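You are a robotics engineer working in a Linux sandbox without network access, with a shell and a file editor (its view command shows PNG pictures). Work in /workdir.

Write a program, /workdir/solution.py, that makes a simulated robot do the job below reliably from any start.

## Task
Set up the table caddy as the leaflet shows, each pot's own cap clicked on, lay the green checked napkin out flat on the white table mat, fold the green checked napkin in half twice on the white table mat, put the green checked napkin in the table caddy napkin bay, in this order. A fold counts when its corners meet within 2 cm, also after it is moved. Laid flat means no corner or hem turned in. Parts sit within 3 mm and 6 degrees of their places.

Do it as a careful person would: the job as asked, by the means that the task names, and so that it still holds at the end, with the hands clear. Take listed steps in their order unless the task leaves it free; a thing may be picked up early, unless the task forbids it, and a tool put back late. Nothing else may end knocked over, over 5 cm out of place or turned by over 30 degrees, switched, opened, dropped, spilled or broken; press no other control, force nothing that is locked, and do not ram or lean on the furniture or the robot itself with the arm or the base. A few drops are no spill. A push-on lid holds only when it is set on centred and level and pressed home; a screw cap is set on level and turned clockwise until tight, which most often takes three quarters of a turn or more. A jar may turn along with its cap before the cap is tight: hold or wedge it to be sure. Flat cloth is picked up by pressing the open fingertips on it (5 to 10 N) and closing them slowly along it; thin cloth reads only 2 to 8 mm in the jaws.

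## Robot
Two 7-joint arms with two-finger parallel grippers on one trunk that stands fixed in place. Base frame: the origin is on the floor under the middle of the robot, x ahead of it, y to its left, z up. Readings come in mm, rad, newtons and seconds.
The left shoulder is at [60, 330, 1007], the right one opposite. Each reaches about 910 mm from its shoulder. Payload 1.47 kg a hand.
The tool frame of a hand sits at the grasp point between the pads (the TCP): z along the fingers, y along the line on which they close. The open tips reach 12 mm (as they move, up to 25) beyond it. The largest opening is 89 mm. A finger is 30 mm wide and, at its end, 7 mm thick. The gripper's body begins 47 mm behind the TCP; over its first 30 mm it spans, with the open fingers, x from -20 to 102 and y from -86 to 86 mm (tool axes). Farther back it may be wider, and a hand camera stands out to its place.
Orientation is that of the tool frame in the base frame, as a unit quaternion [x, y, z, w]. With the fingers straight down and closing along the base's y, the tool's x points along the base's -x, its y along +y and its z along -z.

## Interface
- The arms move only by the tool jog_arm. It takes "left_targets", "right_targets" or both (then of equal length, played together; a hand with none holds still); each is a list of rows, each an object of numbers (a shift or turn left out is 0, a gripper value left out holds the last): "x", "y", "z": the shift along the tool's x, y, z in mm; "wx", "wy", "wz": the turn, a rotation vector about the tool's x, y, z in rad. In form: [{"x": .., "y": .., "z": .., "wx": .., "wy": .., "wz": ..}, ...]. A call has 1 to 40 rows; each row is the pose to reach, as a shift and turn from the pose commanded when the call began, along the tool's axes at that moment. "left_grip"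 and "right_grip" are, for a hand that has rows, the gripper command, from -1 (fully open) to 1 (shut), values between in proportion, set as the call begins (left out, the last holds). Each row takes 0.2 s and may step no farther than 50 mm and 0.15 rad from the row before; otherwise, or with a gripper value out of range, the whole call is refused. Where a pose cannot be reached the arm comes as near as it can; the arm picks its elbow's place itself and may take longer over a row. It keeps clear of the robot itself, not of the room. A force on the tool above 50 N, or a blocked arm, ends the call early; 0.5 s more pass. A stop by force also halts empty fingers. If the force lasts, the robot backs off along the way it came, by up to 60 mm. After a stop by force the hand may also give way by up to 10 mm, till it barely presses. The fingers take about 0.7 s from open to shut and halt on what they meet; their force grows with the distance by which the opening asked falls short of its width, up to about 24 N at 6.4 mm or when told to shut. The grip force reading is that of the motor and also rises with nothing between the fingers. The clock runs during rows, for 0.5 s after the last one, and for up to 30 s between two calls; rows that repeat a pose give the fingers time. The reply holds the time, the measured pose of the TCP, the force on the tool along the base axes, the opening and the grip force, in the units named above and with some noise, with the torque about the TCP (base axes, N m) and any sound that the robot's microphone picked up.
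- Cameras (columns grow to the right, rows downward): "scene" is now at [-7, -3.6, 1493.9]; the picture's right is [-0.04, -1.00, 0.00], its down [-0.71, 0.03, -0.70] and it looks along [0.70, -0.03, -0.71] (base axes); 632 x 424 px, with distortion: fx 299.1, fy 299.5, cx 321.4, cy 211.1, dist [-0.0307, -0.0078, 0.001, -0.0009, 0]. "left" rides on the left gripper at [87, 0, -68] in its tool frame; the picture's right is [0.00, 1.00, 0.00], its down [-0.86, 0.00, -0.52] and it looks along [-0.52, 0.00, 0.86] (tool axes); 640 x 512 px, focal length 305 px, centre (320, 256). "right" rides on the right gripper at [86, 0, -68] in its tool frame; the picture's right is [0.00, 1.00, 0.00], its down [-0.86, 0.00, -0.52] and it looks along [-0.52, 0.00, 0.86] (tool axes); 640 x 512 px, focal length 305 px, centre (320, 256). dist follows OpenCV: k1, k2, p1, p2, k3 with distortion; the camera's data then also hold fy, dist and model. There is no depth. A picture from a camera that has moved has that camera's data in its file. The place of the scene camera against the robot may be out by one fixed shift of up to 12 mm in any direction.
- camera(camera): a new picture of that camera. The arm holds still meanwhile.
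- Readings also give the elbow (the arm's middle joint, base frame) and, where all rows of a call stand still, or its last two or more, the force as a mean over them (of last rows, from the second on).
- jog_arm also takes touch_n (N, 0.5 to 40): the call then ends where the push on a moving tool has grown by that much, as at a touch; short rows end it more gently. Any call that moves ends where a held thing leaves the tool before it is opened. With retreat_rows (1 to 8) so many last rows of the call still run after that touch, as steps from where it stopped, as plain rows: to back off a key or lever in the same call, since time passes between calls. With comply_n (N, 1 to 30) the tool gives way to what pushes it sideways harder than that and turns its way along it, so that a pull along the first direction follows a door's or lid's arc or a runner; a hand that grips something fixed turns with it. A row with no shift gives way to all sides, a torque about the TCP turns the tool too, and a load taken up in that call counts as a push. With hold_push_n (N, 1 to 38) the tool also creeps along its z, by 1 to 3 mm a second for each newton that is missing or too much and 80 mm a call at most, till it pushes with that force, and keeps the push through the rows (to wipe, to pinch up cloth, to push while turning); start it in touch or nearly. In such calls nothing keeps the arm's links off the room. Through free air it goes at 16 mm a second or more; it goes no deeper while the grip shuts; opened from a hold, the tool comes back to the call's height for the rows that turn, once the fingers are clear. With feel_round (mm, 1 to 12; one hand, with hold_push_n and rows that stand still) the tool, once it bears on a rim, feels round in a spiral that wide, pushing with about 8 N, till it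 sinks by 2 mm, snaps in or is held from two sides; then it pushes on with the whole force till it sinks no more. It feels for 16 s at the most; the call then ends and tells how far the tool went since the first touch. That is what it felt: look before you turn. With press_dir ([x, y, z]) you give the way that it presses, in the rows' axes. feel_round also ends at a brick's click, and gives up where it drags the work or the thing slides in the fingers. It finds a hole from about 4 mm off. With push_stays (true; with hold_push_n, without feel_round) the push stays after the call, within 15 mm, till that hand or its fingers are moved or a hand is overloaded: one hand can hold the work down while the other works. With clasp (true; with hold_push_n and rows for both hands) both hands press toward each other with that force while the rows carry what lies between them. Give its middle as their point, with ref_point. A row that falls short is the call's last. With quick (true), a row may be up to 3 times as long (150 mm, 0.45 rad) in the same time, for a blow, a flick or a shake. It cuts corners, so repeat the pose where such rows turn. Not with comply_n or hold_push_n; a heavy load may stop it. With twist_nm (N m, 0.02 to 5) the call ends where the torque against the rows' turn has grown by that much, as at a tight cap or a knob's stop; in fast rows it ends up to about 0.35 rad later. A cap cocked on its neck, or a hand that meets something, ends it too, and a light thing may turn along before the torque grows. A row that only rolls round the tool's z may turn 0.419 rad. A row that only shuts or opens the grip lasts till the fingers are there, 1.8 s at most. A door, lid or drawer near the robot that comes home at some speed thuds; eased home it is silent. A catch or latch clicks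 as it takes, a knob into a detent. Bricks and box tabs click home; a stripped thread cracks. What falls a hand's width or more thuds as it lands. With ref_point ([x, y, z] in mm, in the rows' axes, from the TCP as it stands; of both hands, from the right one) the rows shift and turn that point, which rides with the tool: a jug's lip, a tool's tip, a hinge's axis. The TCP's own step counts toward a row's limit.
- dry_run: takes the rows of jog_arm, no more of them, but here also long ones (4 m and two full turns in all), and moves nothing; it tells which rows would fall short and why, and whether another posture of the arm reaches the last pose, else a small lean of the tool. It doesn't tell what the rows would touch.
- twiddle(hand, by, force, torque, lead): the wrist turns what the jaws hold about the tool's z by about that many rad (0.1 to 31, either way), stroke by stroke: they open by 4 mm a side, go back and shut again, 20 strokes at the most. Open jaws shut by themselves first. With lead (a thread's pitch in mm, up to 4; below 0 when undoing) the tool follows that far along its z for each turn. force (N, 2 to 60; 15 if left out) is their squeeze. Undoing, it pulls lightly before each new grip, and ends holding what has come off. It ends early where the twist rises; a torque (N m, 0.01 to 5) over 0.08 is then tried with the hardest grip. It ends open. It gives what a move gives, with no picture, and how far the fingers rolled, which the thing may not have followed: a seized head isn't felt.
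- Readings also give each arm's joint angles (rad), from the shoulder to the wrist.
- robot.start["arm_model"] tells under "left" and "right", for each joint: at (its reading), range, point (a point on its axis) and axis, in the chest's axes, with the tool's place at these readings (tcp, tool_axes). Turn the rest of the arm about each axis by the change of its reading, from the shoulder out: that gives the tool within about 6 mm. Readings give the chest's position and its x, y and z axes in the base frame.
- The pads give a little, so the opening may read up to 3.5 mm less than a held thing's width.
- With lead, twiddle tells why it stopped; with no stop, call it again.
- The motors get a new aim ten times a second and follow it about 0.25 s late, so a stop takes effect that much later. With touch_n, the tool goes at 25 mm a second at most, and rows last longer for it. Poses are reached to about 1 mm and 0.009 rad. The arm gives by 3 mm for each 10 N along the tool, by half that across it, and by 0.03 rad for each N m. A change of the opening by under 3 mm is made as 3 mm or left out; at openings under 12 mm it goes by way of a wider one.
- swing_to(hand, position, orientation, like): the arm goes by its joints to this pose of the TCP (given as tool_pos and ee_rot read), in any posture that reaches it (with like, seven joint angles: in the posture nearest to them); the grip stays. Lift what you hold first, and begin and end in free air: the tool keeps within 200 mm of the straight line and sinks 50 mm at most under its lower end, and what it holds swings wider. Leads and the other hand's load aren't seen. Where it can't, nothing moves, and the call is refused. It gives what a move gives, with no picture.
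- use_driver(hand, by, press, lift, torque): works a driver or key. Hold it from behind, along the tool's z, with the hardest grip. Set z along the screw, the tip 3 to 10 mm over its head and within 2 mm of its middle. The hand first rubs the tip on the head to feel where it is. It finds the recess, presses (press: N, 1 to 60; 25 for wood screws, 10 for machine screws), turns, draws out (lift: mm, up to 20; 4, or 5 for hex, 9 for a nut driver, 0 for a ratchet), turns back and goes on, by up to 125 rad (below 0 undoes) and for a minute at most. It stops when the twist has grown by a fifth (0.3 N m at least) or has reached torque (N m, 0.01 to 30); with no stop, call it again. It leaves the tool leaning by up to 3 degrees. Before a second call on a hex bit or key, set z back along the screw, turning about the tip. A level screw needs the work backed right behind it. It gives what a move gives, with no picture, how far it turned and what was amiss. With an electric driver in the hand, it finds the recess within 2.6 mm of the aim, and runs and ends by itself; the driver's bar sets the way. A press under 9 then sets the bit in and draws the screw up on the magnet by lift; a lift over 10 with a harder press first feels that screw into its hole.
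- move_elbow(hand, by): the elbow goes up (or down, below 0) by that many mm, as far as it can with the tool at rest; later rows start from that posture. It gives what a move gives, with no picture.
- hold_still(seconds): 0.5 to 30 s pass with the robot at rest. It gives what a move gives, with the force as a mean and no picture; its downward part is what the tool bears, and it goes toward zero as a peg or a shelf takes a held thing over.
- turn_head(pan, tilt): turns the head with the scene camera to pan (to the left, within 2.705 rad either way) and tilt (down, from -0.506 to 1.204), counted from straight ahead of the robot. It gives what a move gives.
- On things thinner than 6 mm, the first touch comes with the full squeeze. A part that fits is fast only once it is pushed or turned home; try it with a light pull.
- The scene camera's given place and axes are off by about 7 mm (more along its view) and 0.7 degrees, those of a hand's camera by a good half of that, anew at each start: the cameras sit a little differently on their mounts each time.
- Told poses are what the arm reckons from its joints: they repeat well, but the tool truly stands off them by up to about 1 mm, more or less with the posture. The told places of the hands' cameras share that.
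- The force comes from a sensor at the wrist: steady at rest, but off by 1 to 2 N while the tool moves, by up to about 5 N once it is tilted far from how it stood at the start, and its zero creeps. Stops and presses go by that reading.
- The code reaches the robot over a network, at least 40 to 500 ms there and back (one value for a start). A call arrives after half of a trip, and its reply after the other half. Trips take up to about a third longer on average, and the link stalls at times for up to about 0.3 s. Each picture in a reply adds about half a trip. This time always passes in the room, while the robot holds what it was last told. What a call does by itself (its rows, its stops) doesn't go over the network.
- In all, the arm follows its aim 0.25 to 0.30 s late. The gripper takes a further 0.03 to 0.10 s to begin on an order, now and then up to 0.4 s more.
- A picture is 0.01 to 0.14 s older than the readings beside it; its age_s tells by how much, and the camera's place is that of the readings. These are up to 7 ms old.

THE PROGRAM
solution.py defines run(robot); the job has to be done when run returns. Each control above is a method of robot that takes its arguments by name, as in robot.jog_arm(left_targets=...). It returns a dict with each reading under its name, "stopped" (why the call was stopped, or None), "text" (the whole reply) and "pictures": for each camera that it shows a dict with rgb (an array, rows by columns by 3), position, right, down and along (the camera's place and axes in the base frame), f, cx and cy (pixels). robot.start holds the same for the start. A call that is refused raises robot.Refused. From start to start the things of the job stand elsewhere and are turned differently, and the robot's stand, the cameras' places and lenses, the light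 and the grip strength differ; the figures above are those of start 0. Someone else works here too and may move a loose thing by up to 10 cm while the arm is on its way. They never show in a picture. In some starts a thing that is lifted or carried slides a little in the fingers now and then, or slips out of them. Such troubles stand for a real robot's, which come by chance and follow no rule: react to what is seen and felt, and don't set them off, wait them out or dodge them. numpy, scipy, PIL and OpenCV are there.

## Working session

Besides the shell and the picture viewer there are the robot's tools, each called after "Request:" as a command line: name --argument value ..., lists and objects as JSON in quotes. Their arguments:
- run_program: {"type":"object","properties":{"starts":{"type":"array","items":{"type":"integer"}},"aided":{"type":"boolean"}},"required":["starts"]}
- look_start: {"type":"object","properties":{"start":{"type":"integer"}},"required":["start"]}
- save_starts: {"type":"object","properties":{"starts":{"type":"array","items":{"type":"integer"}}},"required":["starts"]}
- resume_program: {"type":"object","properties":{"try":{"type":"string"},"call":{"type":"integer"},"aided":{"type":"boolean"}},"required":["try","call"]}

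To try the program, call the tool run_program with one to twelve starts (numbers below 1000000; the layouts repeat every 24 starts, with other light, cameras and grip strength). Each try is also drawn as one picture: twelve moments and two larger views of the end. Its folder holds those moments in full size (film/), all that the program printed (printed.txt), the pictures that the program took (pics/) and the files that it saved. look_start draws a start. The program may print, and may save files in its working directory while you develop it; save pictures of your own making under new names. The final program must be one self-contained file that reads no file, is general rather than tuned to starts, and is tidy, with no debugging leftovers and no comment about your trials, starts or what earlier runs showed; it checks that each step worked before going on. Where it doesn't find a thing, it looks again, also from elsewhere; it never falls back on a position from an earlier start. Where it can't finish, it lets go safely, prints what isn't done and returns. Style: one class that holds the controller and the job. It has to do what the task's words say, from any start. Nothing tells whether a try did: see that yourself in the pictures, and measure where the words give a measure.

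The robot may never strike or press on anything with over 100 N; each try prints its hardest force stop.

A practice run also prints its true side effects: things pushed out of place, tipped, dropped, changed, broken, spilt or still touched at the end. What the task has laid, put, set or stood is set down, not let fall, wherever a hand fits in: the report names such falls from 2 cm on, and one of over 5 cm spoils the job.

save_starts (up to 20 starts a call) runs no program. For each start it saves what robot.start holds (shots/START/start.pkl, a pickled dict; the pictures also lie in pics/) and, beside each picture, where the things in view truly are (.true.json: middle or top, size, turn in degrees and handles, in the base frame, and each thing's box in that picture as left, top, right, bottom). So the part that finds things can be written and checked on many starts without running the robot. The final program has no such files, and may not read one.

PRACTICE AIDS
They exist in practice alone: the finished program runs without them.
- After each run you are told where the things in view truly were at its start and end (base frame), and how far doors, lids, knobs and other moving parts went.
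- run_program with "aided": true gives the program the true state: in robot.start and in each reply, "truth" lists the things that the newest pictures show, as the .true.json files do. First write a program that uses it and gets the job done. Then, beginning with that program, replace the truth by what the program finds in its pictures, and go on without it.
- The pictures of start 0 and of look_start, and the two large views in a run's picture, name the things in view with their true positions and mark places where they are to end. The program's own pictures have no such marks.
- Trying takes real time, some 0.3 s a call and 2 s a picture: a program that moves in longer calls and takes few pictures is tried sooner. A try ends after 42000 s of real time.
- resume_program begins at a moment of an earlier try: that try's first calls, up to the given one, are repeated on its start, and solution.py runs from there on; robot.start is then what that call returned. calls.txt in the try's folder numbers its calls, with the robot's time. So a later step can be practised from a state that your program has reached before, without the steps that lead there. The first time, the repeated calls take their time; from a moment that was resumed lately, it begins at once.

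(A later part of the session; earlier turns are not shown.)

```bash
cd /workdir; cat src/e_cloth_sight.py src/f_cloth_hands.py
```

```text
    # ------------------------------------------------------------------ finding the mat and the napkin

    def look_down(self, place):
        """A picture from over a place, or from as near to it as the right hand gets."""
        view = self.view_from(np.r_[np.clip(place, (560, -250), (700, 130)), 1130], 45)
        try:
            self.move({RIGHT: [view]}, WIDE, span=618)
        except RuntimeError:
            self.swing(RIGHT, view)
        return self.look()

    def find_mat(self):
        """Find the middle of the mat and, before it, the table's front edge."""
        for place in ((660, 80), (700, -40), (600, 130)):
            pic = self.look_down(place)
            plan, shown = self.plan_view(pic, pic['log'], TABLE)
            red, green, blue = np.moveaxis(plan, 2, 0)
            shown &= green < red + 0.1
            wood, bright = np.percentile((blue - red)[shown], 20), np.percentile(green[shown], 90)
            white = (blue - red > wood + 0.3) & (green > bright - 0.45)
            size = int(MAT / CELL) | 1
            fits = cv2.blur((white - 0.5) * shown, (size, size), borderType=cv2.BORDER_CONSTANT)
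            mat = GRID.reshape(-1, 2)[fits.argmax()]
            x, y = np.arange(-100, -12, 0.5) + mat[0] - MAT / 2, np.arange(-MAT / 2, MAT / 2, 4) + mat[1]
            points = np.stack(np.meshgrid(x, y, TABLE), -1)[:, :, 0]
            points = points[self.in_view(pic, points).all(1)]
            if fits.max() > 0.25 and len(points) > 10:
                steps = np.diff(gaussian_filter1d(self.sample(pic['log'], self.project(pic, points)), 2, axis=1), axis=1)
                self.mat, self.edge = mat, x[np.median(np.linalg.norm(steps, axis=2), axis=0).argmax()] + 0.25
                return
        raise RuntimeError('the mat was not found')

    def green_outline(self, pic):
        """The rim of the largest green patch, anticlockwise, and the share of it that is hidden; or None."""
        plan, shown = self.plan_view(pic, pic['log'][..., 1] - pic['log'][..., 0], TABLE + 3)
        cap = self.slot(COLOURS.index('green'), 'cap') + 7 * UP
        behind = pic['eye'] + (cap - pic['eye']) * (TABLE - pic['eye'][2]) / (cap[2] - pic['eye'][2])
        for spot in np.linspace(cap, behind, 4):
            plan[np.linalg.norm(GRID - spot[:2], axis=2) < 26] = 0
        shown &= GRID[..., 0] > self.edge - 30
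        if np.sum(shown & (plan > 0.12)) < 500:
            return None
        green = shown & (plan > np.percentile(plan[shown & (plan > 0.12)], 75) - 0.24)
        green = cv2.morphologyEx(green.astype(np.uint8), cv2.MORPH_OPEN, np.ones((3, 3)))
        green = cv2.morphologyEx(green, cv2.MORPH_CLOSE, cv2.getStructuringElement(cv2.MORPH_ELLIPSE, (13, 13)))
        rim = max(cv2.findContours(green, cv2.RETR_EXTERNAL, cv2.CHAIN_APPROX_NONE)[0], key=cv2.contourArea)
        if cv2.contourArea(rim) * CELL ** 2 < 0.06 * NAPKIN ** 2:
            return None
        rows, columns = rim[:, 0, 1], rim[:, 0, 0]
        return GRID[rows, columns], 1 - cv2.erode(shown.astype(np.uint8), np.ones((5, 5)))[rows, columns].mean()

    def see_napkin(self, place):
        """A picture of the whole napkin and its outline; looks from elsewhere if it isn't at the place."""
        others = [self.mat, self.mat + (0, 200), self.mat - (150, 0), self.bay()]
        best = None
        while True:
            pic = self.look_down(np.subtract(place, (20, 15)))
            found = self.green_outline(pic)
            if found and (best is None or found[1] < best[2]):
                first, best = best is None, (pic, *found)
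                if first and found[1] > 0.2:
                    place = found[0].mean(0)
                    continue
            if best:
                return best[:2]
            if not others:
                raise RuntimeError('the napkin was not found')
            place = others.pop(0)

    @staticmethod
    def inner_point(outline):
        """A point well inside an outline."""
        middles = (outline + np.roll(outline, len(outline) // 2, axis=0))[::4] / 2
        return max(middles, key=lambda point: cv2.pointPolygonTest(outline.astype(np.float32), tuple(point), True))

    @staticmethod
    def walk(outline, start, distance):
        """The point of an outline that far from its point near start, anticlockwise if above 0."""
        ahead = np.roll(outline, -np.argmin(np.linalg.norm(outline - start, axis=1)), axis=0)[::1 if distance > 0 else -1]
        return ahead[np.argmax(np.linalg.norm(ahead - start, axis=1) >= abs(distance))]

    def tips(self, outline):
        """The outline's tips as (place, direction they point in), the most promising first."""
        middle, found = outline.mean(0), []
        for tip in cv2.convexHull(outline.astype(np.float32))[:, 0].astype(float):
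            out = tip - (self.walk(outline, tip, 45) + self.walk(outline, tip, -45)) / 2
            found.append((np.linalg.norm(out) + 0.1 * gap(tip, middle) + 8 * unit(out)[0], tip, heading(out)))
        found.sort(key=lambda entry: -entry[0])
        return [(tip, way) for i, (_, tip, way) in enumerate(found) if all(gap(tip, other) > 40 for _, other, _ in found[:i])]

    @staticmethod
    def extremes(outline):
        """An outline's outermost points: near and far, each left and right."""
        return outline[(outline @ np.array([[-1, -1, 1, 1], [1, -1, 1, -1]])).argmax(0)].reshape(2, 2, 2)

    def has_stripe(self, pic, hem, outward):
        """Whether a pale stripe of the check runs along outside the green at these points."""
        offsets = np.arange(-42, 14.)
        points = hem[:, None] + offsets[:, None] * outward
        colours = np.median(self.sample(pic['log'], self.project(pic, np.dstack([points, np.full(points.shape[:2], TABLE + 2)]))), axis=0)
        stripe, band, beyond = colours[colours[offsets < -5, 0].argmax()], colours[offsets == 5][0], colours[-1]
        return np.abs(band - stripe).max() < min(0.17, np.abs(band - beyond).max())

    def corners(self, pic, outline):
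        """A four-cornered outline's near and far corners, each left and right, and how far each is cut off."""
        box = cv2.boxPoints(cv2.minAreaRect(outline.astype(np.float32))).astype(float)
        box = box[np.argsort([heading(corner - box.mean(0)) for corner in box])]
        lines = []
        for a, b in zip(box, np.roll(box, -1, axis=0)):
            length, along = gap(a, b), unit(b - a)
            outward = np.array([along[1], -along[0]])
            s, d = (outline - a) @ along, (outline - a) @ outward
            steps = np.arange(22, length - 21, 3.)
            depth = median_filter([d[np.abs(s - step) < 2.5].max() for step in steps], 7) + CELL / 2
            stripe = STRIPE * self.has_stripe(pic, a + steps[:, None] * along + depth[:, None] * outward, outward)
            for end in (steps < 80, steps > length - 80):
                slope, offset = np.polyfit(steps[end], depth[end], 1)
                normal = unit(outward - slope * along)
                lines.append((*normal, normal @ (a + offset * outward), stripe))
        pairs = np.roll(lines, 1, axis=0).reshape(4, 2, 4)
        green, whole = (np.linalg.solve(pairs[..., :2], pairs[..., 2:3] + k * pairs[..., 3:])[..., 0] for k in (0, 1))
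        cut = np.linalg.norm(green[:, None] - outline, axis=2).min(1)
        return whole[[[3, 0], [2, 1]],], cut[[[3, 0], [2, 1]],]

    def inspect(self, place, width, length, slack=40, cut=40):
        """Find the corners of the napkin, which has to lie there as such a rectangle. Returns the picture and outline."""
        pic, outline = self.see_napkin(place)
        short, long = sorted(cv2.minAreaRect(outline.astype(np.float32))[1])
        if short > 0.7 * HALF and cv2.contourArea(outline.astype(np.float32)) > 0.7 * short * long:
            self.napkin, cuts = self.corners(pic, outline)
            widths, lengths = (np.linalg.norm(np.diff(self.napkin, axis=axis), axis=2) for axis in (1, 0))
            if max(np.abs(widths - width).max(), np.abs(lengths - length).max()) < slack and cuts.max() < cut:
                return pic, outline
        raise RuntimeError('the napkin does not lie as it should')

    def check_fold(self, pic, outline, z, longest, cut):
        """Check by the folded napkin's whole rim, pale stripes included, that no layer stands out or is tucked in."""
        plan, shown = self.plan_view(pic, pic['log'][..., 1] - pic['log'][..., 0], z)
        green = cv2.fillPoly(np.zeros(plan.shape, np.uint8), [np.rint((outline - GRID[0, 0]) / CELL).astype(np.int32)[:, ::-1]], 1)
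        beyond = cv2.distanceTransform(1 - green, cv2.DIST_L2, 3) * CELL
        ground, stripe = np.median(plan[shown & (beyond > 14) & (beyond < 22)]), np.percentile(plan[green > 0], 12)
        whole = green | ((plan > (ground + stripe) / 2) & (beyond < 16))
        whole = cv2.morphologyEx(cv2.morphologyEx(whole, cv2.MORPH_CLOSE, np.ones((5, 5))), cv2.MORPH_OPEN, np.ones((3, 3)))
        rim = max(cv2.findContours(whole, cv2.RETR_EXTERNAL, cv2.CHAIN_APPROX_NONE)[0], key=cv2.contourArea)
        rim = rim[:, 0].astype(np.float32) * CELL
        box = cv2.minAreaRect(rim)
        cuts = np.linalg.norm(cv2.boxPoints(box)[:, None] - rim, axis=2).min(1)
        if abs(min(box[1]) - HALF - 3) > 11 or max(box[1]) > longest or cuts.max() > cut:
            raise RuntimeError("the folded napkin's corners do not meet")

    # ------------------------------------------------------------------ handling cloth

    @staticmethod
    def standing(xy, yaw, lean):
        """The pose that stands the fingertips on the table."""
        q = pose(xy, TABLE + 1, yaw, lean)
        return raised(q, np.abs(attitude(q).as_matrix()[2, :2]) @ (15, 7))

    def leans(self, hand, xy, way):
        """The leans along a given way with which the fingers reach a place on the table, the least first."""
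        return [lean for lean in sorted(range(-25, 58), key=abs)
                if self.posture(hand, self.standing(xy, way, lean * toward(way)))[0] < 614]

    def least_lean(self, hand, xy, way):
        leans = self.leans(hand, xy, way)
        if not leans or xy[0] < self.edge + 5:
            raise RuntimeError('the napkin is out of reach')
        return leans[0]

    def hover(self, spots, opening):
        self.move({h: [raised(q, 85), raised(q, 14)] for h, q in spots.items()}, opening, span=640)

    def press_on(self, hands, force):
        """Stand the hands' fingertips on the cloth under them. Returns the options that keep up the push."""
        for hand in hands:
            self.shift({hand: -40 * UP}, touch_n=3.5)
        push = {'hold_push_n': force, 'press_dir': unit(np.mean([self.press_down(h) for h in hands], axis=0)).tolist()}
        self.shift({h: 0 * UP for h in hands}, 3, **push)
        return push

    def pinch(self, spots, opening=44):
        """Pinch up the cloth at each hand's (place, yaw), in a ridge along that yaw."""
        poses = {}
        for hand, (xy, yaw) in spots.items():
            outward = heading(xy - SHOULDER[hand][:2])
            yaw = outward + np.clip(wrap(yaw - outward), -150, 150)
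            poses[hand] = self.standing(xy, yaw, self.least_lean(hand, xy, yaw) * toward(yaw))
        self.hover(poses, opening)
        for hand in spots:
            self.shift({hand: 0 * UP}, grip=0, **self.press_on([hand], 7))
        self.shift({h: 25 * UP for h in spots}, 2, 0)
        self.check_cloth(spots)

    def holds_cloth(self, hand):
        return 0.8 <= self.width(hand) < 22

    def check_cloth(self, hands):
        if not all(self.holds_cloth(hand) for hand in hands):
            raise RuntimeError('the napkin is not in the fingers')

    def drag(self, paths):
        """Slide the cloth over the table under the fingertips."""
        self.hover({h: path[0] for h, path in paths.items()}, 0)
        push = self.press_on(paths, 6)
        paths = {h: [raised(q, self.at(h)[2] - path[0][2]) for q in path[1:]] for h, path in paths.items()}
        self.move(paths, step=14, span=None, **push)
        self.rise(paths, TABLE + 85)

    def slide(self, ends, way, yaws):
        """Slide the cloth from one place to another under each hand, the fingers leaning a given way."""
        lean = max(self.least_lean(h, xy, way) for h in ends for xy in ends[h]) * toward(way)
        self.drag({h: [self.standing(xy, yaws[h], lean) for xy in ends[h]] for h in ends})

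    @staticmethod
    def abreast(x, y, z, apart, yaws):
        """Poses for both hands side by side."""
        return [pose((x, y + SIDE[hand] * apart / 2), z, yaw) for hand, yaw in zip(HANDS, yaws)]

    def carry_cloth(self, pairs, step=48, span=605):
        """Take both hands, with the cloth in them, through pairs of poses."""
        self.move(dict(zip(HANDS, zip(*pairs))), step=step, span=span)
        self.check_cloth(HANDS)

    def stretch(self, most):
        """Draw the hands apart till the cloth is taut. Returns how far apart they are then."""
        between = self.at(LEFT)[:3] - self.at(RIGHT)[:3]
        each = (most - np.linalg.norm(between)) / 2
        self.shift({h: SIDE[h] * each * unit(between) for h in HANDS}, int(each / 5), touch_n=3)
        self.check_cloth(HANDS)
        return gap(self.at(LEFT), self.at(RIGHT))

    def slanted(self, hand, place, tilt, splay, yaw, turn=0):
        """A pose whose pads keep a hem level and along y, the fingers tipped forward and splayed left; then turned."""
        return self.pose_of(hand, np.array(place, float), Rotation.from_euler('xyz', [splay, -tilt, turn], degrees=True)
                            * Rotation.from_euler('xz', [180, yaw], degrees=True))

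    def scoop(self, places):
        """Take the hem that hangs over the table's edge by its faces, with each hand at its (y, splay, yaw)."""
        lower_tip = np.array(LOWER_TIP) + (self.edge, TABLE)
        paths = {}
        for hand, (y, splay, yaw) in sorted(places.items(), reverse=True):
            tips = lower_tip + SCOOP_OPENING / 2 * toward(SCOOP_TILT) + (4 - splay / 4) * toward(SCOOP_TILT - 90)
            paths[hand] = [self.slanted(hand, (x, y, z), SCOOP_TILT, splay, yaw) for x, z in tips]
            self.swing(hand, raised(paths[hand][0], 70), SCOOP_POSTURE[hand] + [0.6 + SIDE[hand] * np.radians(yaw)])
        self.move({h: path[:1] for h, path in paths.items()}, SCOOP_OPENING, span=None)
        self.move({h: path[1:] for h, path in paths.items()}, step=12, span=None)
        self.shift({h: 0 * UP for h in places}, grip=0)
        self.check_cloth(places)

    def heap_on_mat(self, hand):
        """Lower the cloth that hangs from one hand onto the mat and let go of it."""
        x, y = self.mat - (60, 0)
        self.move({hand: [pose(self.at(hand), 1150, self.at(hand)[3]), pose((x, y), 1150, 60), pose((x, y + 90), 785, 60)]})
        self.withdraw(hand)
```

```bash
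cd /workdir; cat src/g_napkin.py src/z_job.py
```

```text
    # ------------------------------------------------------------------ laying the napkin flat

    def lane(self):
        """The y of the flat napkin's middle: as near the mat's as the caddy leaves room for."""
        middle, inward = self.caddy
        side = max((middle + depth * toward(inward) + 107 * toward(inward + 90))[1] for depth in (-40, 242))
        return max(self.mat[1] + 5, side + HALF + 12)

    def take_tip(self, tips, outline):
        """Lift the napkin with the left hand by the first tip that it reaches, else by an inner point."""
        inner = self.inner_point(outline)
        spots = [(tip - 20 * toward(way), way - 30) for tip, way in tips] + [(inner, heading(inner - SHOULDER[LEFT][:2]))]
        self.park(RIGHT)
        for xy, yaw in spots:
            if xy[0] > self.edge + 20 and 0 < xy[1] < 430 and self.leans(LEFT, xy, yaw):
                self.pinch({LEFT: (xy, yaw)})
                return self.move({LEFT: [pose(xy - 45 * toward(yaw + 30), 900, self.at(LEFT)[3])]})
        raise RuntimeError('the napkin is out of reach')

    def trail(self, twist):
        """Trail the napkin from the left hand over the mat, like a kite. Returns its outline and its tail."""
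        x, y = self.mat - (75, 0)
        self.move({LEFT: [pose((x, y + dy), z, yaw + twist) for dy, z, yaw in
                          ((-150, 1180, 65), (-120, 1140, 65), (20, 1080, 65), (295, 770, 60))]})
        self.check_cloth([LEFT])
        _, outline = self.see_napkin(self.mat + (-55, 35))
        return outline, outline[np.linalg.norm(outline - self.at(LEFT)[:2], axis=1).argmax()]

    def open_out(self, outline, tail):
        """Hold the kite's far hem too and lay the napkin down away from the robot, which bares a second corner."""
        along = unit(self.walk(outline, tail, 90) - self.walk(outline, tail, 20))
        self.pinch({RIGHT: (self.walk(outline, tail, 88) + 15 * toward(heading(along) + 90), heading(along))}, 50)
        y, yaws = self.mat[1] + 60, (30, 10)
        self.carry_cloth([[moved(self.at(h), (-15, 0, 120)) for h in HANDS], self.abreast(610, y, 1050, 290, yaws)])
        apart = self.stretch(420) - 8
        self.carry_cloth([self.abreast(self.edge + dx, y + dy, z, apart, yaws) for dx, dy, z in
                          ((-25, 0, 1010), (-25, 0, 950), (95, 0, 890), (275, 10, 805), (325, 10, 795))], 38)
        self.move({RIGHT: [moved(self.at(RIGHT), (-25, -10, 60))]}, 60, wait=1)

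    def take_second_corner(self):
        _, outline = self.see_napkin(self.mat + (-25, 15))
        corner = outline[outline[:, 0].argmin()]
        if abs(gap(corner, self.at(LEFT)) - 300) > 80:
            raise RuntimeError('no second corner is bare')
        hem = heading(self.walk(outline, corner, -110) - self.walk(outline, corner, -20))
        self.pinch({RIGHT: (corner + 12 * toward(hem) + 23 * toward(hem - 90), hem)})
        self.hold_up({LEFT: (-60, -20, 150), RIGHT: (20, -60, 150)})

    def hold_up(self, lifts):
        """Lift the napkin by two corners and check by the hem between them that they are neighbours."""
        self.carry_cloth([[moved(self.at(h), lifts[h]) for h in HANDS], self.abreast(700, self.lane() + 25, 1085, 260, (90, 90))])
        if not 270 < self.stretch(350) < 340:
            raise RuntimeError('the napkin is not held by two neighbouring corners')

    def take_two_corners(self, outline):
        """Work a crumpled or folded napkin into both hands. The tail of a kite is always a corner."""
        tips, twists = self.tips(outline), []
        for _ in range(8):
            if not self.holds_cloth(LEFT):
                self.take_tip(tips, outline)
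                twists = [0, -12, 12, 0]
            outline, tail = self.trail(twists.pop(0))
            length = gap(tail, self.at(LEFT))
            try:
                if length > NAPKIN + 7:
                    self.open_out(outline, tail)
                    return self.take_second_corner()
            except RuntimeError as trouble:
                if not (self.holds_cloth(LEFT) and twists):
                    raise
                print('Trouble:', trouble)
            if length > NAPKIN - 33 and twists:
                self.withdraw(RIGHT)
                self.move({LEFT: [pose(self.mat + (-75, 150), 1120, 65)]})
            else:
                self.withdraw(LEFT)
                tips = sorted(self.tips(outline), key=lambda tip: gap(tip[0], tail))
        raise RuntimeError('the napkin would not open')

    def take_near_corners(self, outline):
        """Lift a napkin that lies open, but not flat, by its near corners."""
        near, far = self.extremes(outline)
        across = unit(near[0] - near[1])
        self.pinch({h: (near[i] + 28 * unit(far[i] - near[i]) - 18 * SIDE[h] * across, heading(across))
                    for i, h in enumerate(HANDS)})
        self.hold_up({h: (40, 0, 150) for h in HANDS})

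    def lay_toward_robot(self):
        """Lay the napkin down from two held corners and let these hang off the table's edge, where they straighten."""
        apart = gap(self.at(LEFT), self.at(RIGHT)) - 5

        def poses(*way):
            return [self.abreast(self.edge + dx, self.lane() + np.interp(dx, (0, 300), (-4, 25)), z, apart, (90, 90))
                    for dx, z in way]

        self.carry_cloth(poses((375, 1070), (372, 1052)), 25)
        self.carry_cloth(poses((255, 1000), (20, 775), (-10, 756)), 35)
        self.move(dict(zip(HANDS, zip(*poses((-38, 765), (-33, 830), (92, 900))))), 36, 30, wait=1)
        self.park(LEFT)

    def pull_onto_mat(self):
        far = self.extremes(self.see_napkin((self.edge + 150, self.lane()))[1])[1]
        if gap(*far) < HALF:
            raise RuntimeError('the napkin did not spread')
        across = unit(far[0] - far[1])
        ahead = toward(heading(across) - 90)
        goal = np.array([self.mat[0] - MAT / 2 + NAPKIN - 17, self.lane() + PULL_ASIDE])
        half = gap(*far) / 2 - 22.5
        self.slide({h: (corner - 24 * (ahead + SIDE[h] * across), goal + (0, SIDE[h] * half))
                    for h, corner in zip(HANDS, far)}, 14, {h: 14 for h in HANDS})
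        self.park(LEFT)

    def lay_flat(self):
        """Lift the napkin by two corners, from wherever it lies, and lay it out on the mat."""
        if self.mat is None:
            self.find_mat()
        _, outline = self.see_napkin(self.mat + (0, 200))
        inner = self.inner_point(outline)
        if inner[1] < 0:
            self.pinch({RIGHT: (inner, heading(inner - SHOULDER[RIGHT][:2]))})
            self.heap_on_mat(RIGHT)
            _, outline = self.see_napkin(self.mat)
        if cv2.contourArea(outline.astype(np.float32)) > 0.7 * NAPKIN ** 2 and self.relays < 2:
            self.relays += 1
            self.take_near_corners(outline)
        else:
            self.relays = 0
            self.take_two_corners(outline)
        self.lay_toward_robot()
        self.pull_onto_mat()
        self.inspect((self.mat[0], self.lane()), NAPKIN, NAPKIN, 18, 8.5)
        if np.abs(self.napkin - self.mat).max() > MAT / 2 + 20:
            raise RuntimeError('the napkin is not on the mat')

    # ------------------------------------------------------------------ folding it and putting it away

    def fold_once(self):
        """Lift the napkin by the middles of its sides, so that it hangs doubled, and lay it down so."""
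        sides = self.napkin.mean(0)
        across = unit(sides[0] - sides[1])
        self.pinch({h: (side - 20 * SIDE[h] * across + (1.3 + SIDE[h] * FOLD_SLANT, 0), heading(across))
                    for h, side in zip(HANDS, sides)})
        apart = gap(self.at(LEFT), self.at(RIGHT))

        def poses(*way):
            return [[moved(q, (0, 0, 0, 0, lean)) for q in self.abreast(self.mat[0] + dx, self.lane() + 10, z, apart, (90, 90))]
                    for dx, z, lean in way]

        self.carry_cloth([[raised(self.at(h), 150) for h in HANDS]]
                         + poses((65, 915, 0), (55, 880, 0), (-55, 790, 30), (-145, 750, 30)), 28, 625)
        self.move(dict(zip(HANDS, zip(*poses((-180, 775, 30), (-185, 830, 30), (-115, 900, 0))))), 30, 25, wait=1)
        self.park(LEFT)

    def turn_strip(self, y):
        """Slide the once folded napkin round till its right end points at the robot."""
        left, right = self.napkin.mean(0)
        start, goal = (left + right) / 2, np.array([self.edge + HALF + 25, y])
        half, way = gap(left, right) / 2 - 32, heading(left - right)
        paths = {LEFT: [], RIGHT: []}
        for share in np.linspace(0, 1, 10):
            middle = start + (goal - start) * (min(share * 4, 1), share) + (0, 35 * np.sin(np.pi * share))
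            yaw = way * (1 - share)
            for hand, lean in ((LEFT, min(77 * share, 35) * toward(yaw)), (RIGHT, (0, 25))):
                paths[hand].append(self.standing(middle + SIDE[hand] * half * toward(yaw), yaw, lean))
        self.drag(paths)
        self.park(LEFT)

    def hang_over_edge(self, y):
        """Slide the strip till its near end hangs a little over the table's edge, square to it."""
        near, far = self.napkin
        across = unit(near[0] - near[1])
        half = gap(*near) / 2 - 22
        self.slide({h: (near[i] + 42 * unit(far[i] - near[i]) - 22 * SIDE[h] * across,
                        (self.edge - OVERHANG + 42, y + SIDE[h] * half)) for i, h in enumerate(HANDS)},
                   0, {h: SIDE[h] * 90 for h in HANDS})
        self.park(LEFT)

    def fold_again(self):
        """Carry the strip's near corners, which hang over the table's edge, onto the far ones."""
        near, far = self.napkin
        styles = {h: (SPLAY[h], SIDE[h] * 90) for h in HANDS}
        self.scoop({h: (near[i][1] - 17 * SIDE[h], *styles[h]) for i, h in enumerate(HANDS)})
        ends = {h: np.array([far[i][0] - TAB_FALL, self.at(h)[1] + far[1][1] - near[1][1], TABLE + 20]) for i, h in enumerate(HANDS)}
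        tilt = next((t for t in range(10, SCOOP_TILT) if all(
            self.posture(h, self.slanted(h, ends[h] + (12, 0, 0), t, *styles[h]))[0] < 622 for h in HANDS)), SCOOP_TILT)
        paths = {h: [self.slanted(h, ends[h] + (self.at(h)[:3] - ends[h]) * (1 - share, 1 - share, 0) + height * UP,
                                  SCOOP_TILT + (tilt - SCOOP_TILT) * min(share / 0.6, 1), *styles[h])
                     for share, height in ((0.12, 40), (0.36, 110), (0.54, 112), (0.88, 36), (1, 0))] for h in HANDS}
        self.move(paths, step=22, span=None)
        self.check_cloth(HANDS)
        self.move({h: [moved(paths[h][-1], shift) for shift in ((8, 0, 10), (12, 0, 45), (-30, 0, 110))] for h in HANDS},
                  24, 20, None, wait=2)
        self.park(LEFT)

    def turn_packet(self, y):
        """Slide the twice folded napkin round till the two creases at its left side hang over the table's edge."""
        near, far = self.napkin[:, 0]
        way = heading(far - near)
        start = (near + far) / 2 + HALF / 2 * toward(way - 90)
        goal = np.array([self.edge + HALF / 2 + 60, y])
        lean = self.least_lean(RIGHT, start + 42 * toward(way + 90), 60) * toward(60)
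        path = []
        for share in np.linspace(0, 1, 7):
            yaw = way + (90 - way) * share
            path.append(self.standing(start + (goal - start) * share + (HALF / 2 - 42) * toward(yaw + 90), yaw,
                                      lean + ((0, 20) - lean) * share))
        self.drag({RIGHT: path + [self.standing((self.edge - SIDE_OVERHANG + 42, y), 90, (0, 20))]})

    def slide_packet(self, y):
        """Slide the twice folded napkin till its near side hangs over the table's edge."""
        near = self.napkin[0]
        grasp = near.mean(0) + 42 * toward(heading(near[0] - near[1]) - 90)
        self.slide({RIGHT: (grasp, (self.edge - SIDE_OVERHANG + 42, y))}, 0, {RIGHT: -90})

    def lift_folded(self):
        """Slide the twice folded napkin to the table's edge and lift it there by its creases."""
        y = self.lane() - 35
        (self.slide_packet if self.turned else self.turn_packet)(y)
        self.turned = True
        self.inspect((self.edge + 80, y), HALF, HALF)
        self.scoop({RIGHT: (self.napkin[..., 1].mean(), SPLAY[RIGHT], 90)})
        self.move({RIGHT: self.crease_path((58, 832, 25), (123, 927, 0))}, step=25, span=635)

    def crease_path(self, *way):
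        """Poses for the hand that holds the crease, each by its distance from the table's edge, height and tilt."""
        return [self.slanted(RIGHT, (self.edge + dx, self.at(RIGHT)[1], z), tilt, SPLAY[RIGHT], 90) for dx, z, tilt in way]

    def settle_fold(self):
        """Let the twice folded napkin hang from its crease, which evens its layers, and lay it back."""
        self.lift_folded()
        self.move({RIGHT: self.crease_path((255, 920, 25), (240, 882, 28), (150, 825, 38), (70, 763, 45))}, step=25, span=635)
        self.move({RIGHT: self.crease_path((45, 785, 45), (35, 870, 40))}, 30, 25, 635, wait=2)

    def fold_twice(self):
        y, self.turned = self.lane() - 35, False
        self.fold_once()
        self.inspect((self.mat[0] - 70, self.lane()), NAPKIN, HALF, 16, 18)
        self.turn_strip(y)
        self.inspect((self.edge + 190, y), HALF, NAPKIN)
        self.hang_over_edge(y)
        self.inspect((self.edge + 150, y), HALF, NAPKIN)
        self.fold_again()
        try:
            self.check_fold(*self.inspect((self.edge + 200, y), HALF, HALF), TABLE + 5, HALF + 7, 15)
        except RuntimeError as trouble:
            print('Trouble:', trouble)
            self.inspect((self.edge + 200, y), HALF, HALF)
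            self.settle_fold()
            self.check_fold(*self.inspect((self.edge + 130, y), HALF, HALF), TABLE + 5, HALF + 10, 16)

    def over_bay(self, offset, z, tilt):
        """The right hand's pose that far left of the bay's middle, with the crease that it holds along the bay's side."""
        inward = self.caddy[1]
        return self.slanted(RIGHT, np.r_[self.bay() + offset * toward(inward + 90), z], -tilt, SPLAY[RIGHT], 90, inward - 90)

    def put_in_bay(self):
        """Trail the folded napkin by its crease over the caddy's side into the bay."""
        self.lift_folded()
        for offset, back in ((160, 115), (160, 200), (250, 115), (40, 30), (-150, 115)):
            self.move({RIGHT: [moved(self.over_bay(offset, 1000, 0), -back * toward(self.caddy[1]))]}, step=25, span=635)
            pic = self.look()
            if self.track_caddy(pic, 2) or self.find_caddy([pic], 3):
                break
        else:
            raise RuntimeError('the caddy was not found')
        self.move({RIGHT: [self.over_bay(*way) for way in ((240, 975, 20), (270, 925, 25), (250, 895, 25), (170, 860, 25),
                                                           (90, 815, 28), (20, 790, 28), (-56, 768, 28))]}, step=25, span=635)
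        self.check_cloth([RIGHT])
        self.move({RIGHT: [self.over_bay(-68, 795, 28), self.over_bay(-72, 880, 28)]}, 30, 25, 635, wait=2)
        pic, outline = self.inspect(self.bay(), HALF, HALF)
        self.check_fold(pic, outline, FLOOR + 6, HALF + 18, 14.5)
        if not (self.track_caddy(pic, 2) or self.find_caddy([pic], 3)):
            self.survey()
        sides = np.array([toward(self.caddy[1]), toward(self.caddy[1] + 90)])
        if np.abs((outline - self.bay()) @ sides.T).max() > BAY / 2 + 4:
            raise RuntimeError('the napkin is not inside its bay')

    # ------------------------------------------------------------------ the job

    def let_go(self):
        """Set down what the hands hold and take them clear."""
        if self.carried and self.width(RIGHT) > 30:
            taken = self.carried[1]
            self.rise([RIGHT], 860)
            self.move({RIGHT: [pose(taken, 860, taken[3], taken[4:]), raised(taken, 18)]}, span=None)
            self.shift({RIGHT: -30 * UP}, 8, touch_n=4)
        self.carried = None
        for hand, other in (HANDS, HANDS[::-1]):
            if self.holds_cloth(hand) and self.at(hand)[2] > TABLE + 70:
                self.withdraw(other)
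                self.heap_on_mat(hand)
        self.shift({h: 0 * UP for h in HANDS}, grip=58)
        self.rise(HANDS, 880)
        self.park(LEFT)

    def attempt(self, step, tries, *args):
        """Do a step; if it goes wrong, let go and start it over from a new look."""
        for tried in range(tries):
            try:
                if tried:
                    self.let_go()
                return step(*args)
            except RuntimeError as trouble:
                print('Trouble:', trouble)
        raise RuntimeError('giving up')

    def set_up_caddy(self):
        self.park(LEFT)
        self.swing(RIGHT, self.view_from((660, -340, 1060), -70))
        self.attempt(self.survey, 2)
        if ('pot', 'white') in self.parts and ('pot', 'green') in self.parts:
            self.board_yaw = np.clip(heading(self.parts['pot', 'green'] - self.parts['pot', 'white']), -25, 25)
        for step in (self.put_pot, self.put_cap):
            for colour in COLOURS:
                self.attempt(step, 7, colour)
        self.park(RIGHT)

    def do_napkin(self):
        """Spread, fold and put away the napkin; whatever goes wrong, it is spread anew."""
        self.done = 1
        for step in (self.lay_flat, self.fold_twice, self.put_in_bay):
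            step()
            self.done += 1

    def run(self):
        try:
            self.set_up_caddy()
            self.attempt(self.do_napkin, 8)
        except RuntimeError:
            print('Not done:', ', '.join(STEPS[self.done:]))
            with suppress(RuntimeError):
                self.attempt(self.let_go, 2)
        else:
            print('Done.')


def run(robot):
    CaddyJob(robot).run()
```

```bash
cd /workdir; cat dev/hook.py dev/p2.py dev/c8.py; cat tools/build.sh; diff old/src31/g_napkin.py src/g_napkin.py
```

```text
# ---- development only
import pickle, sys, builtins, traceback
np.set_printoptions(precision=1, suppress=True, linewidth=200, legacy='1.25')
LOG = open('log.txt', 'w')
def log(*a): LOG.write(' '.join(map(str, a)) + '\n'); LOG.flush()
def print(*a): log('>>>', *a); builtins.print(*a)
def chain():
    f, out = sys._getframe(2), []
    while f:
        if f.f_code.co_name not in ('call', 'jog', 'attempt', 'run', 'look', '<module>') and isinstance(f.f_locals.get('self'), CaddyJob): out.append(f.f_code.co_name)
        f = f.f_back
    return out or ['main']
class Dev(CaddyJob):
    n = 0; calls = 0; truth = {}; tag = None
    def call(self, name, **a):
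        try: r = super().call(name, **a)
        except RuntimeError as e: log('   ! REFUSED', str(e)[:200]); raise
        self.calls += 1; S = self.state
        self.truth = {**self.truth, **{t['name']: t for t in r.get('truth') or []}}
        notes = [l[:110] for l in r['text'].split('\n') if l != 'taken' and 'as much as was asked' not in l and not l.startswith(('time', 'left_', 'right_', 'chest', 'head', 'left joints', 'right joints', 'stops so', 'hardest press', 'the force on the tool changed'))]
        if name != 'camera':
            hs = [h for h in HANDS if h + '_targets' in a or a.get('hand') == h]
            log(f"#{self.calls} t={S['time']:.0f} {'<'.join(chain()[:2])}", *[f"{h[0]}{self.at(h).round().astype(int).tolist()} w={self.width(h)} Fz={S[h+'_force'][2]} e={round(S[h+'_elbow'][1])}".replace(', ', ',') for h in hs], *['! ' + l for l in notes])
            if S['left_elbow'][1] > 385 and LEFT in hs: log('   ! ELBOW', S['left_elbow'], S['left_joint angles'])
        return r
    def jog(self, rows, grip, **o):
        r = super().jog(rows, grip, **o)
        if not r and 'touch_n' not in o:
            for h in rows[-1]:
                d = np.linalg.norm(self.frame(h)[0] - rows[-1][h][0]); a = np.degrees((self.frame(h)[1].inv() * rows[-1][h][1]).magnitude())
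                if d > 10 or a > 5: log('   ! SHORT', h, round(d), round(a), np.array(self.state[h + '_joint angles']))
        return r
    def look(self):
        pic = super().look(); self.n += 1; name = self.tag or chain()[0]; self.tag = None
        pickle.dump({'pic': self.state['pictures'][RIGHT], 'truth': self.state.get('truth'), 'mount': self.mount, 'read': {k: v for k, v in self.state.items() if k not in ('pictures', 'truth', 'text', 'arm_model')}}, open(f'p{self.n:02d}_{name}.pkl', 'wb'))
        t = [t for t in self.state.get('truth') or [] if 'napkin' in t['name'] and 'own_corners' in t]
        log(f'   look p{self.n:02d}_{name} after #{self.calls}')
        if t and self.mat is not None: log('   napkin', name, t[0]['own_corners'], t[0]['lies_open'], t[0]['top_z'])
        return pic
    def confirm(self, pic, kind, colour, foot, reach=7., rise=0.):
        r = super().confirm(pic, kind, colour, foot, reach, rise)
        if chain()[0] not in ('calibrate', 'track_caddy', 'find_parts'): log('   confirm', kind, colour, np.array(foot), '->', r, round(float(self.fit(pic, kind, foot, reach, rise)[1]), 2))
        return r
    def calibrate(self, pics): super().calibrate(pics); log('   mount', self.mount)
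    def find_parts(self, pics): super().find_parts(pics); log('   caddy', self.caddy, {k[1][0] + k[0]: v[:2] for k, v in self.parts.items()})
    def wanted_turn(self, *a):
        r = super().wanted_turn(*a)
        if a: log('   turn', round(r, 1))
        return r
    def inspect(self, place, width, length, slack=40, cut=40):
        who = chain()[0]; x = place[0] - self.edge
        self.tag = {'pull_onto_mat': 'laid', 'lay_flat': 'flat', 'take_near_corners': 'relay', 'put_in_bay': 'end', 'lift_folded': 'edge'}.get(who) or ('fold1' if width > length else 'fold2' if width == length else 'turned' if x > 170 else 'edge2')
        try: return super().inspect(place, width, length, slack, cut)
        finally: log('   CORNERS', None if self.napkin is None else self.napkin.round().astype(int).tolist())
    def pull_onto_mat(self): self.tag = 'laid'; super().pull_onto_mat()
    def trail(self, twist):
        self.tag = 'kite'; o, t = super().trail(twist); log('   KITE', round(gap(t, self.at(LEFT)))); return o, t
    def take_second_corner(self): self.tag = 'mid'; super().take_second_corner()
    def stretch(self, most): r = super().stretch(most); log('   STRETCH', most, round(r)); return r
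    def shot(self, name, camera='scene'):
        r = self.robot.camera(camera=camera); self.n += 1
        pickle.dump({'pic': r['pictures'][camera], 'truth': r.get('truth')}, open(f'p{self.n:02d}_{name}.pkl', 'wb'))
        t = [t for t in r.get('truth') or [] if 'own_corners' in t]
        if t: log('   napkin', name, t[0]['own_corners'], t[0]['lies_open'], t[0]['top_z'])
def run(robot):
    job = Dev(robot)
    try: main(job)
    except Exception: log(traceback.format_exc()); builtins.print('CRASH', traceback.format_exc()[-60:])
def main(job): job.run()
# drop every part on its way to the caddy and take the survey's pictures (data for the fallen-part finder)
def main(job):
    k = which(job.robot); rng = np.random.default_rng(k)
    job.park(LEFT); job.swing(RIGHT, job.view_from((660, -340, 1060), -70)); job.survey()
    job.board_yaw = np.clip(heading(job.parts['pot', 'green'] - job.parts['pot', 'white']), -25, 25)
    for kind in ('pot', 'cap'):
        for i, colour in enumerate(COLOURS):
            try:
                job.pick_part(kind, colour); start = job.held_foot(); goal = job.slot(i)
                xy = start[:2] + (goal[:2] - start[:2]) * rng.uniform(0.25, 0.75); xy[0] = max(xy[0], 600)
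                job.carry(xy, 0, 790 if kind == 'pot' else 826)
                if k % 3:
                    q = job.at(RIGHT); yaw = rng.uniform(-90, 90)
                    job.move({RIGHT: [pose(q, q[2] + 5, yaw, rng.uniform(15, 40) * toward(yaw))]}, span=None)
                job.grip(RIGHT, 58); job.carried = None
            except RuntimeError as e: log('   fail', e); job.grip(RIGHT, 58); job.carried = None
        job.rise([RIGHT], 880)
        for eye, yaw, lean in (((660, -340, 1060), -70, 31), ((720, -460, 1040), 0, 22), ((690, -270, 1060), 90, 22)):
            job.move({RIGHT: [job.view_from(np.array(eye, float), yaw, lean)]}, WIDE, span=None); job.tag = 'drop' + kind; job.look()
# napkin alone: fold-1 slant variants, side grasp with two settle cycles, then the bay
def main(job):
    k = which(job.robot) % 12; G = globals()
    G['SIDE_OVERHANG'] = (17., 20., 23.)[k % 3]; gentle = k // 3 % 2; G['FOLD_SLANT'] = (0.5, 2.5)[k // 6]; G['PULL_ASIDE'] = (4., 16.)[k % 2]
    log('   VAR', k, SIDE_OVERHANG, gentle, FOLD_SLANT, PULL_ASIDE)
    job.park(LEFT); job.swing(RIGHT, job.view_from((660, -340, 1060), -70)); job.survey(); job.park(RIGHT)
    if type(job.robot).__name__ == 'Mock': job.stretch = lambda most: (Dev.stretch(job, most), 300)[1]; job.shot = lambda *a: None
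    def check_fold(*a):
        try: Dev.check_fold(job, *a)
        except RuntimeError: log('   (would reject)')
    job.check_fold = check_fold
    job.attempt(job.lay_flat, 2); job.fold_twice()
    if gentle: G['SCOOP_OPENING'] = 68; G['LOWER_TIP'] = [(-40, 30), (-38, -26), (-15, -24), (-5, -15), (-4, -2)]
    side = [True]
    def scoop(places):
        (y, splay, yaw), = places.values()
        tips = np.array(LOWER_TIP) + (job.edge, TABLE) + SCOOP_OPENING / 2 * toward(SCOOP_TILT) + (4 - splay / 4) * toward(SCOOP_TILT - 90)
        path = [job.slanted(RIGHT, (x, y, z), SCOOP_TILT, splay, yaw) for x, z in tips]
        job.swing(RIGHT, raised(path[0], 70), SCOOP_POSTURE[RIGHT] + [0.6 - np.radians(yaw)])
        job.move({RIGHT: path[:1]}, SCOOP_OPENING, span=None)
        if side[0]:
            job.move({LEFT: [pose((600, 300), 880, 90), pose((520, y + 175), 792, 90, (0, -33))]}, WIDE, span=None)
            job.shot('s0', LEFT)
        job.move({RIGHT: path[1:]}, step=12, span=None)
        if side[0]: job.shot('s3', LEFT)
        job.shot('r3', RIGHT)
        job.grip(RIGHT, 0); log('   CLAMP', job.width(RIGHT))
        if job.width(RIGHT) > 7:
            job.shot('r4', RIGHT); job.grip(RIGHT, 30); job.grip(RIGHT, 0); log('   CLAMP2', job.width(RIGHT))
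        if side[0]:
            job.shot('s4', LEFT)
            job.move({LEFT: [pose((600, 300), 880, 90), pose(PARK[LEFT], 900, 0)]}, span=None)
        side[0] = False
        job.check_cloth([RIGHT])
    job.scoop = scoop
    lift = job.lift_folded
    job.lift_folded = lambda: (lift(), job.shot('hang'))
    for _ in range(2):
        job.settle_fold()
        job.check_fold(*job.inspect((job.edge + 130, job.lane() - 35), HALF, HALF), TABLE + 5, HALF + 7, 15)
    job.put_in_bay(); log('   DONE')
# build.sh [final | extra dev files...]
cd /workdir
if [ "$1" = final ]; then cat src/*.py > solution.py; else cat src/*.py dev/hook.py "$@" > solution.py; fi
python3 -m py_compile solution.py && wc -l solution.py
94c94
<             return [self.abreast(self.edge + dx, self.lane() + np.interp(dx, (0, 300), (LAY_END, 25)), z, apart, (90, 90))
---
>             return [self.abreast(self.edge + dx, self.lane() + np.interp(dx, (0, 300), (-4, 25)), z, apart, (90, 90))
108,109c108,109
<         goal = np.array([self.mat[0] - MAT / 2 + NAPKIN - 17, self.lane()])
<         half = gap(*far) / 2 - 24
---
>         goal = np.array([self.mat[0] - MAT / 2 + NAPKIN - 17, self.lane() + PULL_ASIDE])
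>         half = gap(*far) / 2 - 22.5
142c142,143
<         self.pinch({h: (side - 20 * SIDE[h] * across, heading(across)) for h, side in zip(HANDS, sides)})
---
>         self.pinch({h: (side - 20 * SIDE[h] * across + (1.3 + SIDE[h] * FOLD_SLANT, 0), heading(across))
>                     for h, side in zip(HANDS, sides)})
195,196c196,211
<     def lift_folded(self):
<         """Slide the twice folded napkin to the table's edge and lift it there by its crease."""
---
>     def turn_packet(self, y):
>         """Slide the twice folded napkin round till the two creases at its left side hang over the table's edge."""
>         near, far = self.napkin[:, 0]
>         way = heading(far - near)
>         start = (near + far) / 2 + HALF / 2 * toward(way - 90)
>         goal = np.array([self.edge + HALF / 2 + 60, y])
>         lean = self.least_lean(RIGHT, start + 42 * toward(way + 90), 60) * toward(60)
>         path = []
>         for share in np.linspace(0, 1, 7):
>             yaw = way + (90 - way) * share
>             path.append(self.standing(start + (goal - start) * share + (HALF / 2 - 42) * toward(yaw + 90), yaw,
>                                       lean + ((0, 20) - lean) * share))
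>         self.drag({RIGHT: path + [self.standing((self.edge - SIDE_OVERHANG + 42, y), 90, (0, 20))]})
> 
>     def slide_packet(self, y):
>         """Slide the twice folded napkin till its near side hangs over the table's edge."""
198,199c213,220
<         grasp, y = near.mean(0) + 42 * toward(heading(near[0] - near[1]) - 90), self.lane() - 35
<         self.slide({RIGHT: (grasp, (self.edge - OVERHANG + 42, y))}, 0, {RIGHT: -90})
---
>         grasp = near.mean(0) + 42 * toward(heading(near[0] - near[1]) - 90)
>         self.slide({RIGHT: (grasp, (self.edge - SIDE_OVERHANG + 42, y))}, 0, {RIGHT: -90})
> 
>     def lift_folded(self):
>         """Slide the twice folded napkin to the table's edge and lift it there by its creases."""
>         y = self.lane() - 35
>         (self.slide_packet if self.turned else self.turn_packet)(y)
>         self.turned = True
215c236
<         y = self.lane() - 35
---
>         y, self.turned = self.lane() - 35, False
217c238
<         self.check_fold(*self.inspect((self.mat[0] - 70, self.lane()), NAPKIN, HALF), TABLE + 5, NAPKIN + 8, 18)
---
>         self.inspect((self.mat[0] - 70, self.lane()), NAPKIN, HALF, 16, 18)
```

```bash
cd /workdir; grep -n "def carry" -A14 old/src31/d_caddy.py; ls runs | tail -30 | tr '\n' ' '; ls runs/031_start62 | head -30 | tr '\n' ' '; cat runs/031_start62/printed.txt | head; sed -n 1,45p runs/031_start62/log.txt | cut -c1-170; nproc; free -g | head -2
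```

```text
126:    def carrying_pose(self, foot, turn=0.):
127-        """The pose that brings the held part's foot to a place, turned about the vertical."""
128-        q = self.at(RIGHT)
129-        q = pose(foot, foot[2], q[3] + turn, np.linalg.norm(q[4:]) * toward(heading(q[4:]) + turn))
130-        return moved(q, attitude(q).apply(TIP * UP - self.carried[0]))
131-
132-    def check_held(self):
133-        if not 30 < self.width(RIGHT) < 40:
134-            raise RuntimeError('the part is not in the fingers')
135-
136-    def pick_part(self, kind, colour):
137-        """Grip a loose pot or cap. Returns how far it is to be turned."""
138-        if (kind, colour) not in self.parts:
139-            self.survey((kind, colour))
140-        foot = self.parts.pop((kind, colour))
--
176:    def carry(self, foot, turn, low):
177-        """Take the held part to a place, at the low height where no pot stands in the way."""
178-        start = self.held_foot()
179-        way = np.linspace(start[:2], foot[:2], 30)
180-        pots = [xy for (kind, _), xy in self.parts.items() if kind == 'pot']
181-        pots += [self.slot(i) for i in range(3) if self.slots[i] != 'well']
182-        z = 826 if any(gap(p, pot) < 50 for p in way for pot in pots) else low
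183-        self.move({RIGHT: [self.carrying_pose(np.r_[start[:2], max(z, start[2])]),
184-                           self.carrying_pose(np.r_[foot[:2], z], turn)]}, step=35, span=None)
185-        self.check_held()
186-
187-    def seat_part(self, kind, colour, turn):
188-        """Put the held pot in its well, or the held cap on its pot, and let go."""
189-        index = COLOURS.index(colour)
190-        rim, seat, push = (RIM, FLOOR, 6) if kind == 'pot' else (FLOOR + 60, CAP_SEAT + 1, 13)
031_start62 031_start63 031_start64 031_start65 031_start66 031_start67 031_start68 031_start69 031_start70 031_start71 032_start72 032_start73 032_start74 032_start75 032_start76 032_start77 032_start78 032_start79 032_start80 032_start81 032_start82 032_start83 033_start84 033_start85 033_start86 033_start87 033_start88 033_start89 033_start90 033_start91 calls.txt film film.png log.txt p01_survey.pkl p02_survey.pkl p03_survey.pkl p04_pick_part.pkl p05_seat_part.pkl p06_put_pot.pkl p07_pick_part.pkl p08_survey.pkl p09_survey.pkl p10_survey.pkl p11_pick_part.pkl p12_survey.pkl p13_survey.pkl p14_survey.pkl p15_pick_part.pkl p16_survey.pkl p17_survey.pkl p18_survey.pkl p19_pick_part.pkl p20_survey.pkl p21_survey.pkl p22_survey.pkl p23_pick_part.pkl pics printed.txt solution.py Trouble: a move was stopped: stopped in row 5 (right hand): the held thing left the tool; the commanded pose is now the measured one
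Trouble: the red pot is not where it was seen
Trouble: the red pot is not where it was seen
Trouble: the red pot is not where it was seen
Trouble: the red pot is not where it was seen
CRASH     raise RuntimeError('giving up')
RuntimeError: giving up

   VAR 11 -3.0
#1 t=4 swing<park l[680,390,899,0,0,0] w=88.7 Fz=-0.1 e=350
#2 t=7 swing<set_up_caddy r[651,-315,936,-70,10,-29] w=88.7 Fz=0.1 e=-273
#3 t=8 move<survey r[650,-315,937,-70,11,-29] w=88.7 Fz=0.0 e=-273
   look p01_survey after #4
#5 t=12 move<survey r[676,-460,922,0,22,0] w=88.7 Fz=0.2 e=-356
   look p02_survey after #6
#7 t=15 move<survey r[689,-316,942,90,0,22] w=88.7 Fz=-0.3 e=-382
   look p03_survey after #8
   caddy (array([ 596.8, -232.4]), 5.684942045593189) {'wpot': array([ 611. , -418.6]), 'wcap': array([ 682.5, -489.8]), 'rpot': array([ 682.2, -417.3]), 'rcap': array([ 
   mount [-2.4  1.2  6.6  3.3 -0.2 -0.2]
   caddy (array([ 598.5, -229.3]), 5.731414356133058) {'wpot': array([ 610. , -417.3]), 'wcap': array([ 680.4, -486.9]), 'rpot': array([ 679.8, -416.3]), 'rcap': array([ 
#9 t=29 move<pick_part r[610,-417,848,1,0,0] w=58.0 Fz=-0.2 e=-347
   look p04_pick_part after #10
   confirm pot white [ 610.  -417.3  748. ] -> [ 609.9 -416.9  748.5] 0.38
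#11 t=32 move<pick_part r[610,-418,821,1,0,0] w=58.0 Fz=-0.1 e=-348
#12 t=34 shift<pick_part r[610,-416,775,1,0,0] w=58.0 Fz=0.2 e=-349
#13 t=36 shift<grip r[610,-416,775,1,0,0] w=36.0 Fz=0.1 e=-349
#14 t=40 move<carry r[595,-198,809,96,0,0] w=36.0 Fz=-0.8 e=-318
   look p05_seat_part after #15
   confirm well white [ 592.  -163.6  762. ] -> [ 591.8 -163.5  762. ] 0.72
#16 t=42 move<seat_part r[593,-164,792,96,1,0] w=36.0 Fz=-0.6 e=-307
#17 t=45 shift<seat_part r[592,-164,773,96,0,0] w=36.0 Fz=0.2 e=-306
#18 t=46 shift<grip r[592,-164,773,96,0,0] w=51.5 Fz=0.1 e=-306
#19 t=47 shift<rise r[592,-164,850,96,0,0] w=51.5 Fz=-0.9 e=-310
   look p06_put_pot after #20
   confirm sunk pot white [ 591.8 -163.5  746. ] -> [ 591.9 -163.9  746. ] 0.44
#21 t=51 move<pick_part r[680,-416,847,1,0,0] w=57.7 Fz=-0.2 e=-353
   look p07_pick_part after #22
   confirm pot red [ 679.8 -416.3  748. ] -> [ 679.8 -416.4  748.3] 0.44
#23 t=53 move<pick_part r[679,-416,820,1,0,0] w=57.7 Fz=-0.2 e=-353
#24 t=56 shift<pick_part r[680,-417,775,1,0,0] w=57.7 Fz=0.1 e=-355
#25 t=58 shift<grip r[681,-417,776,1,0,0] w=36.0 Fz=0.0 e=-355
#26 t=60 move<carry r[655,-368,809,31,0,0] w=0.0 Fz=0.0 e=-349 ! stopped in row 5 (right hand): the held thing left the tool; the commanded pose is now the measured one
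>>> Trouble: a move was stopped: stopped in row 5 (right hand): the held thing left the tool; the commanded pose is now the measured one
#27 t=61 shift<let_go l[680,390,900,0,0,0] w=58.0 Fz=-0.3 e=349 r[655,-368,809,31,0,0] w=58.0 Fz=0.0 e=-349
#28 t=62 shift<rise l[680,390,900,0,0,0] w=58.0 Fz=-0.3 e=349 r[655,-368,879,31,0,0] w=58.0 Fz=-0.9 e=-347
#29 t=63 swing<park l[680,390,900,0,0,0] w=58.0 Fz=-0.2 e=349
#30 t=67 move<survey r[651,-316,937,-70,11,-29] w=88.7 Fz=-0.3 e=-275
   look p08_survey after #31
#32 t=71 move<survey r[675,-458,922,0,22,0] w=88.7 Fz=0.0 e=-356
   look p09_survey after #33
#34 t=74 move<survey r[689,-316,942,90,0,22] w=88.7 Fz=-0.2 e=-383
   look p10_survey after #35
   caddy (array([ 598.6, -229. ]), 5.696718041104447) {'wcap': array([ 680.4, -487.1]), 'rpot': array([ 672. , -356.5]), 'rcap': array([ 750.9, -485.9]), 'gpot': array([ 
2
               total        used        free      shared  buff/cache   available
Mem:               3           0           3           0           0           3
```

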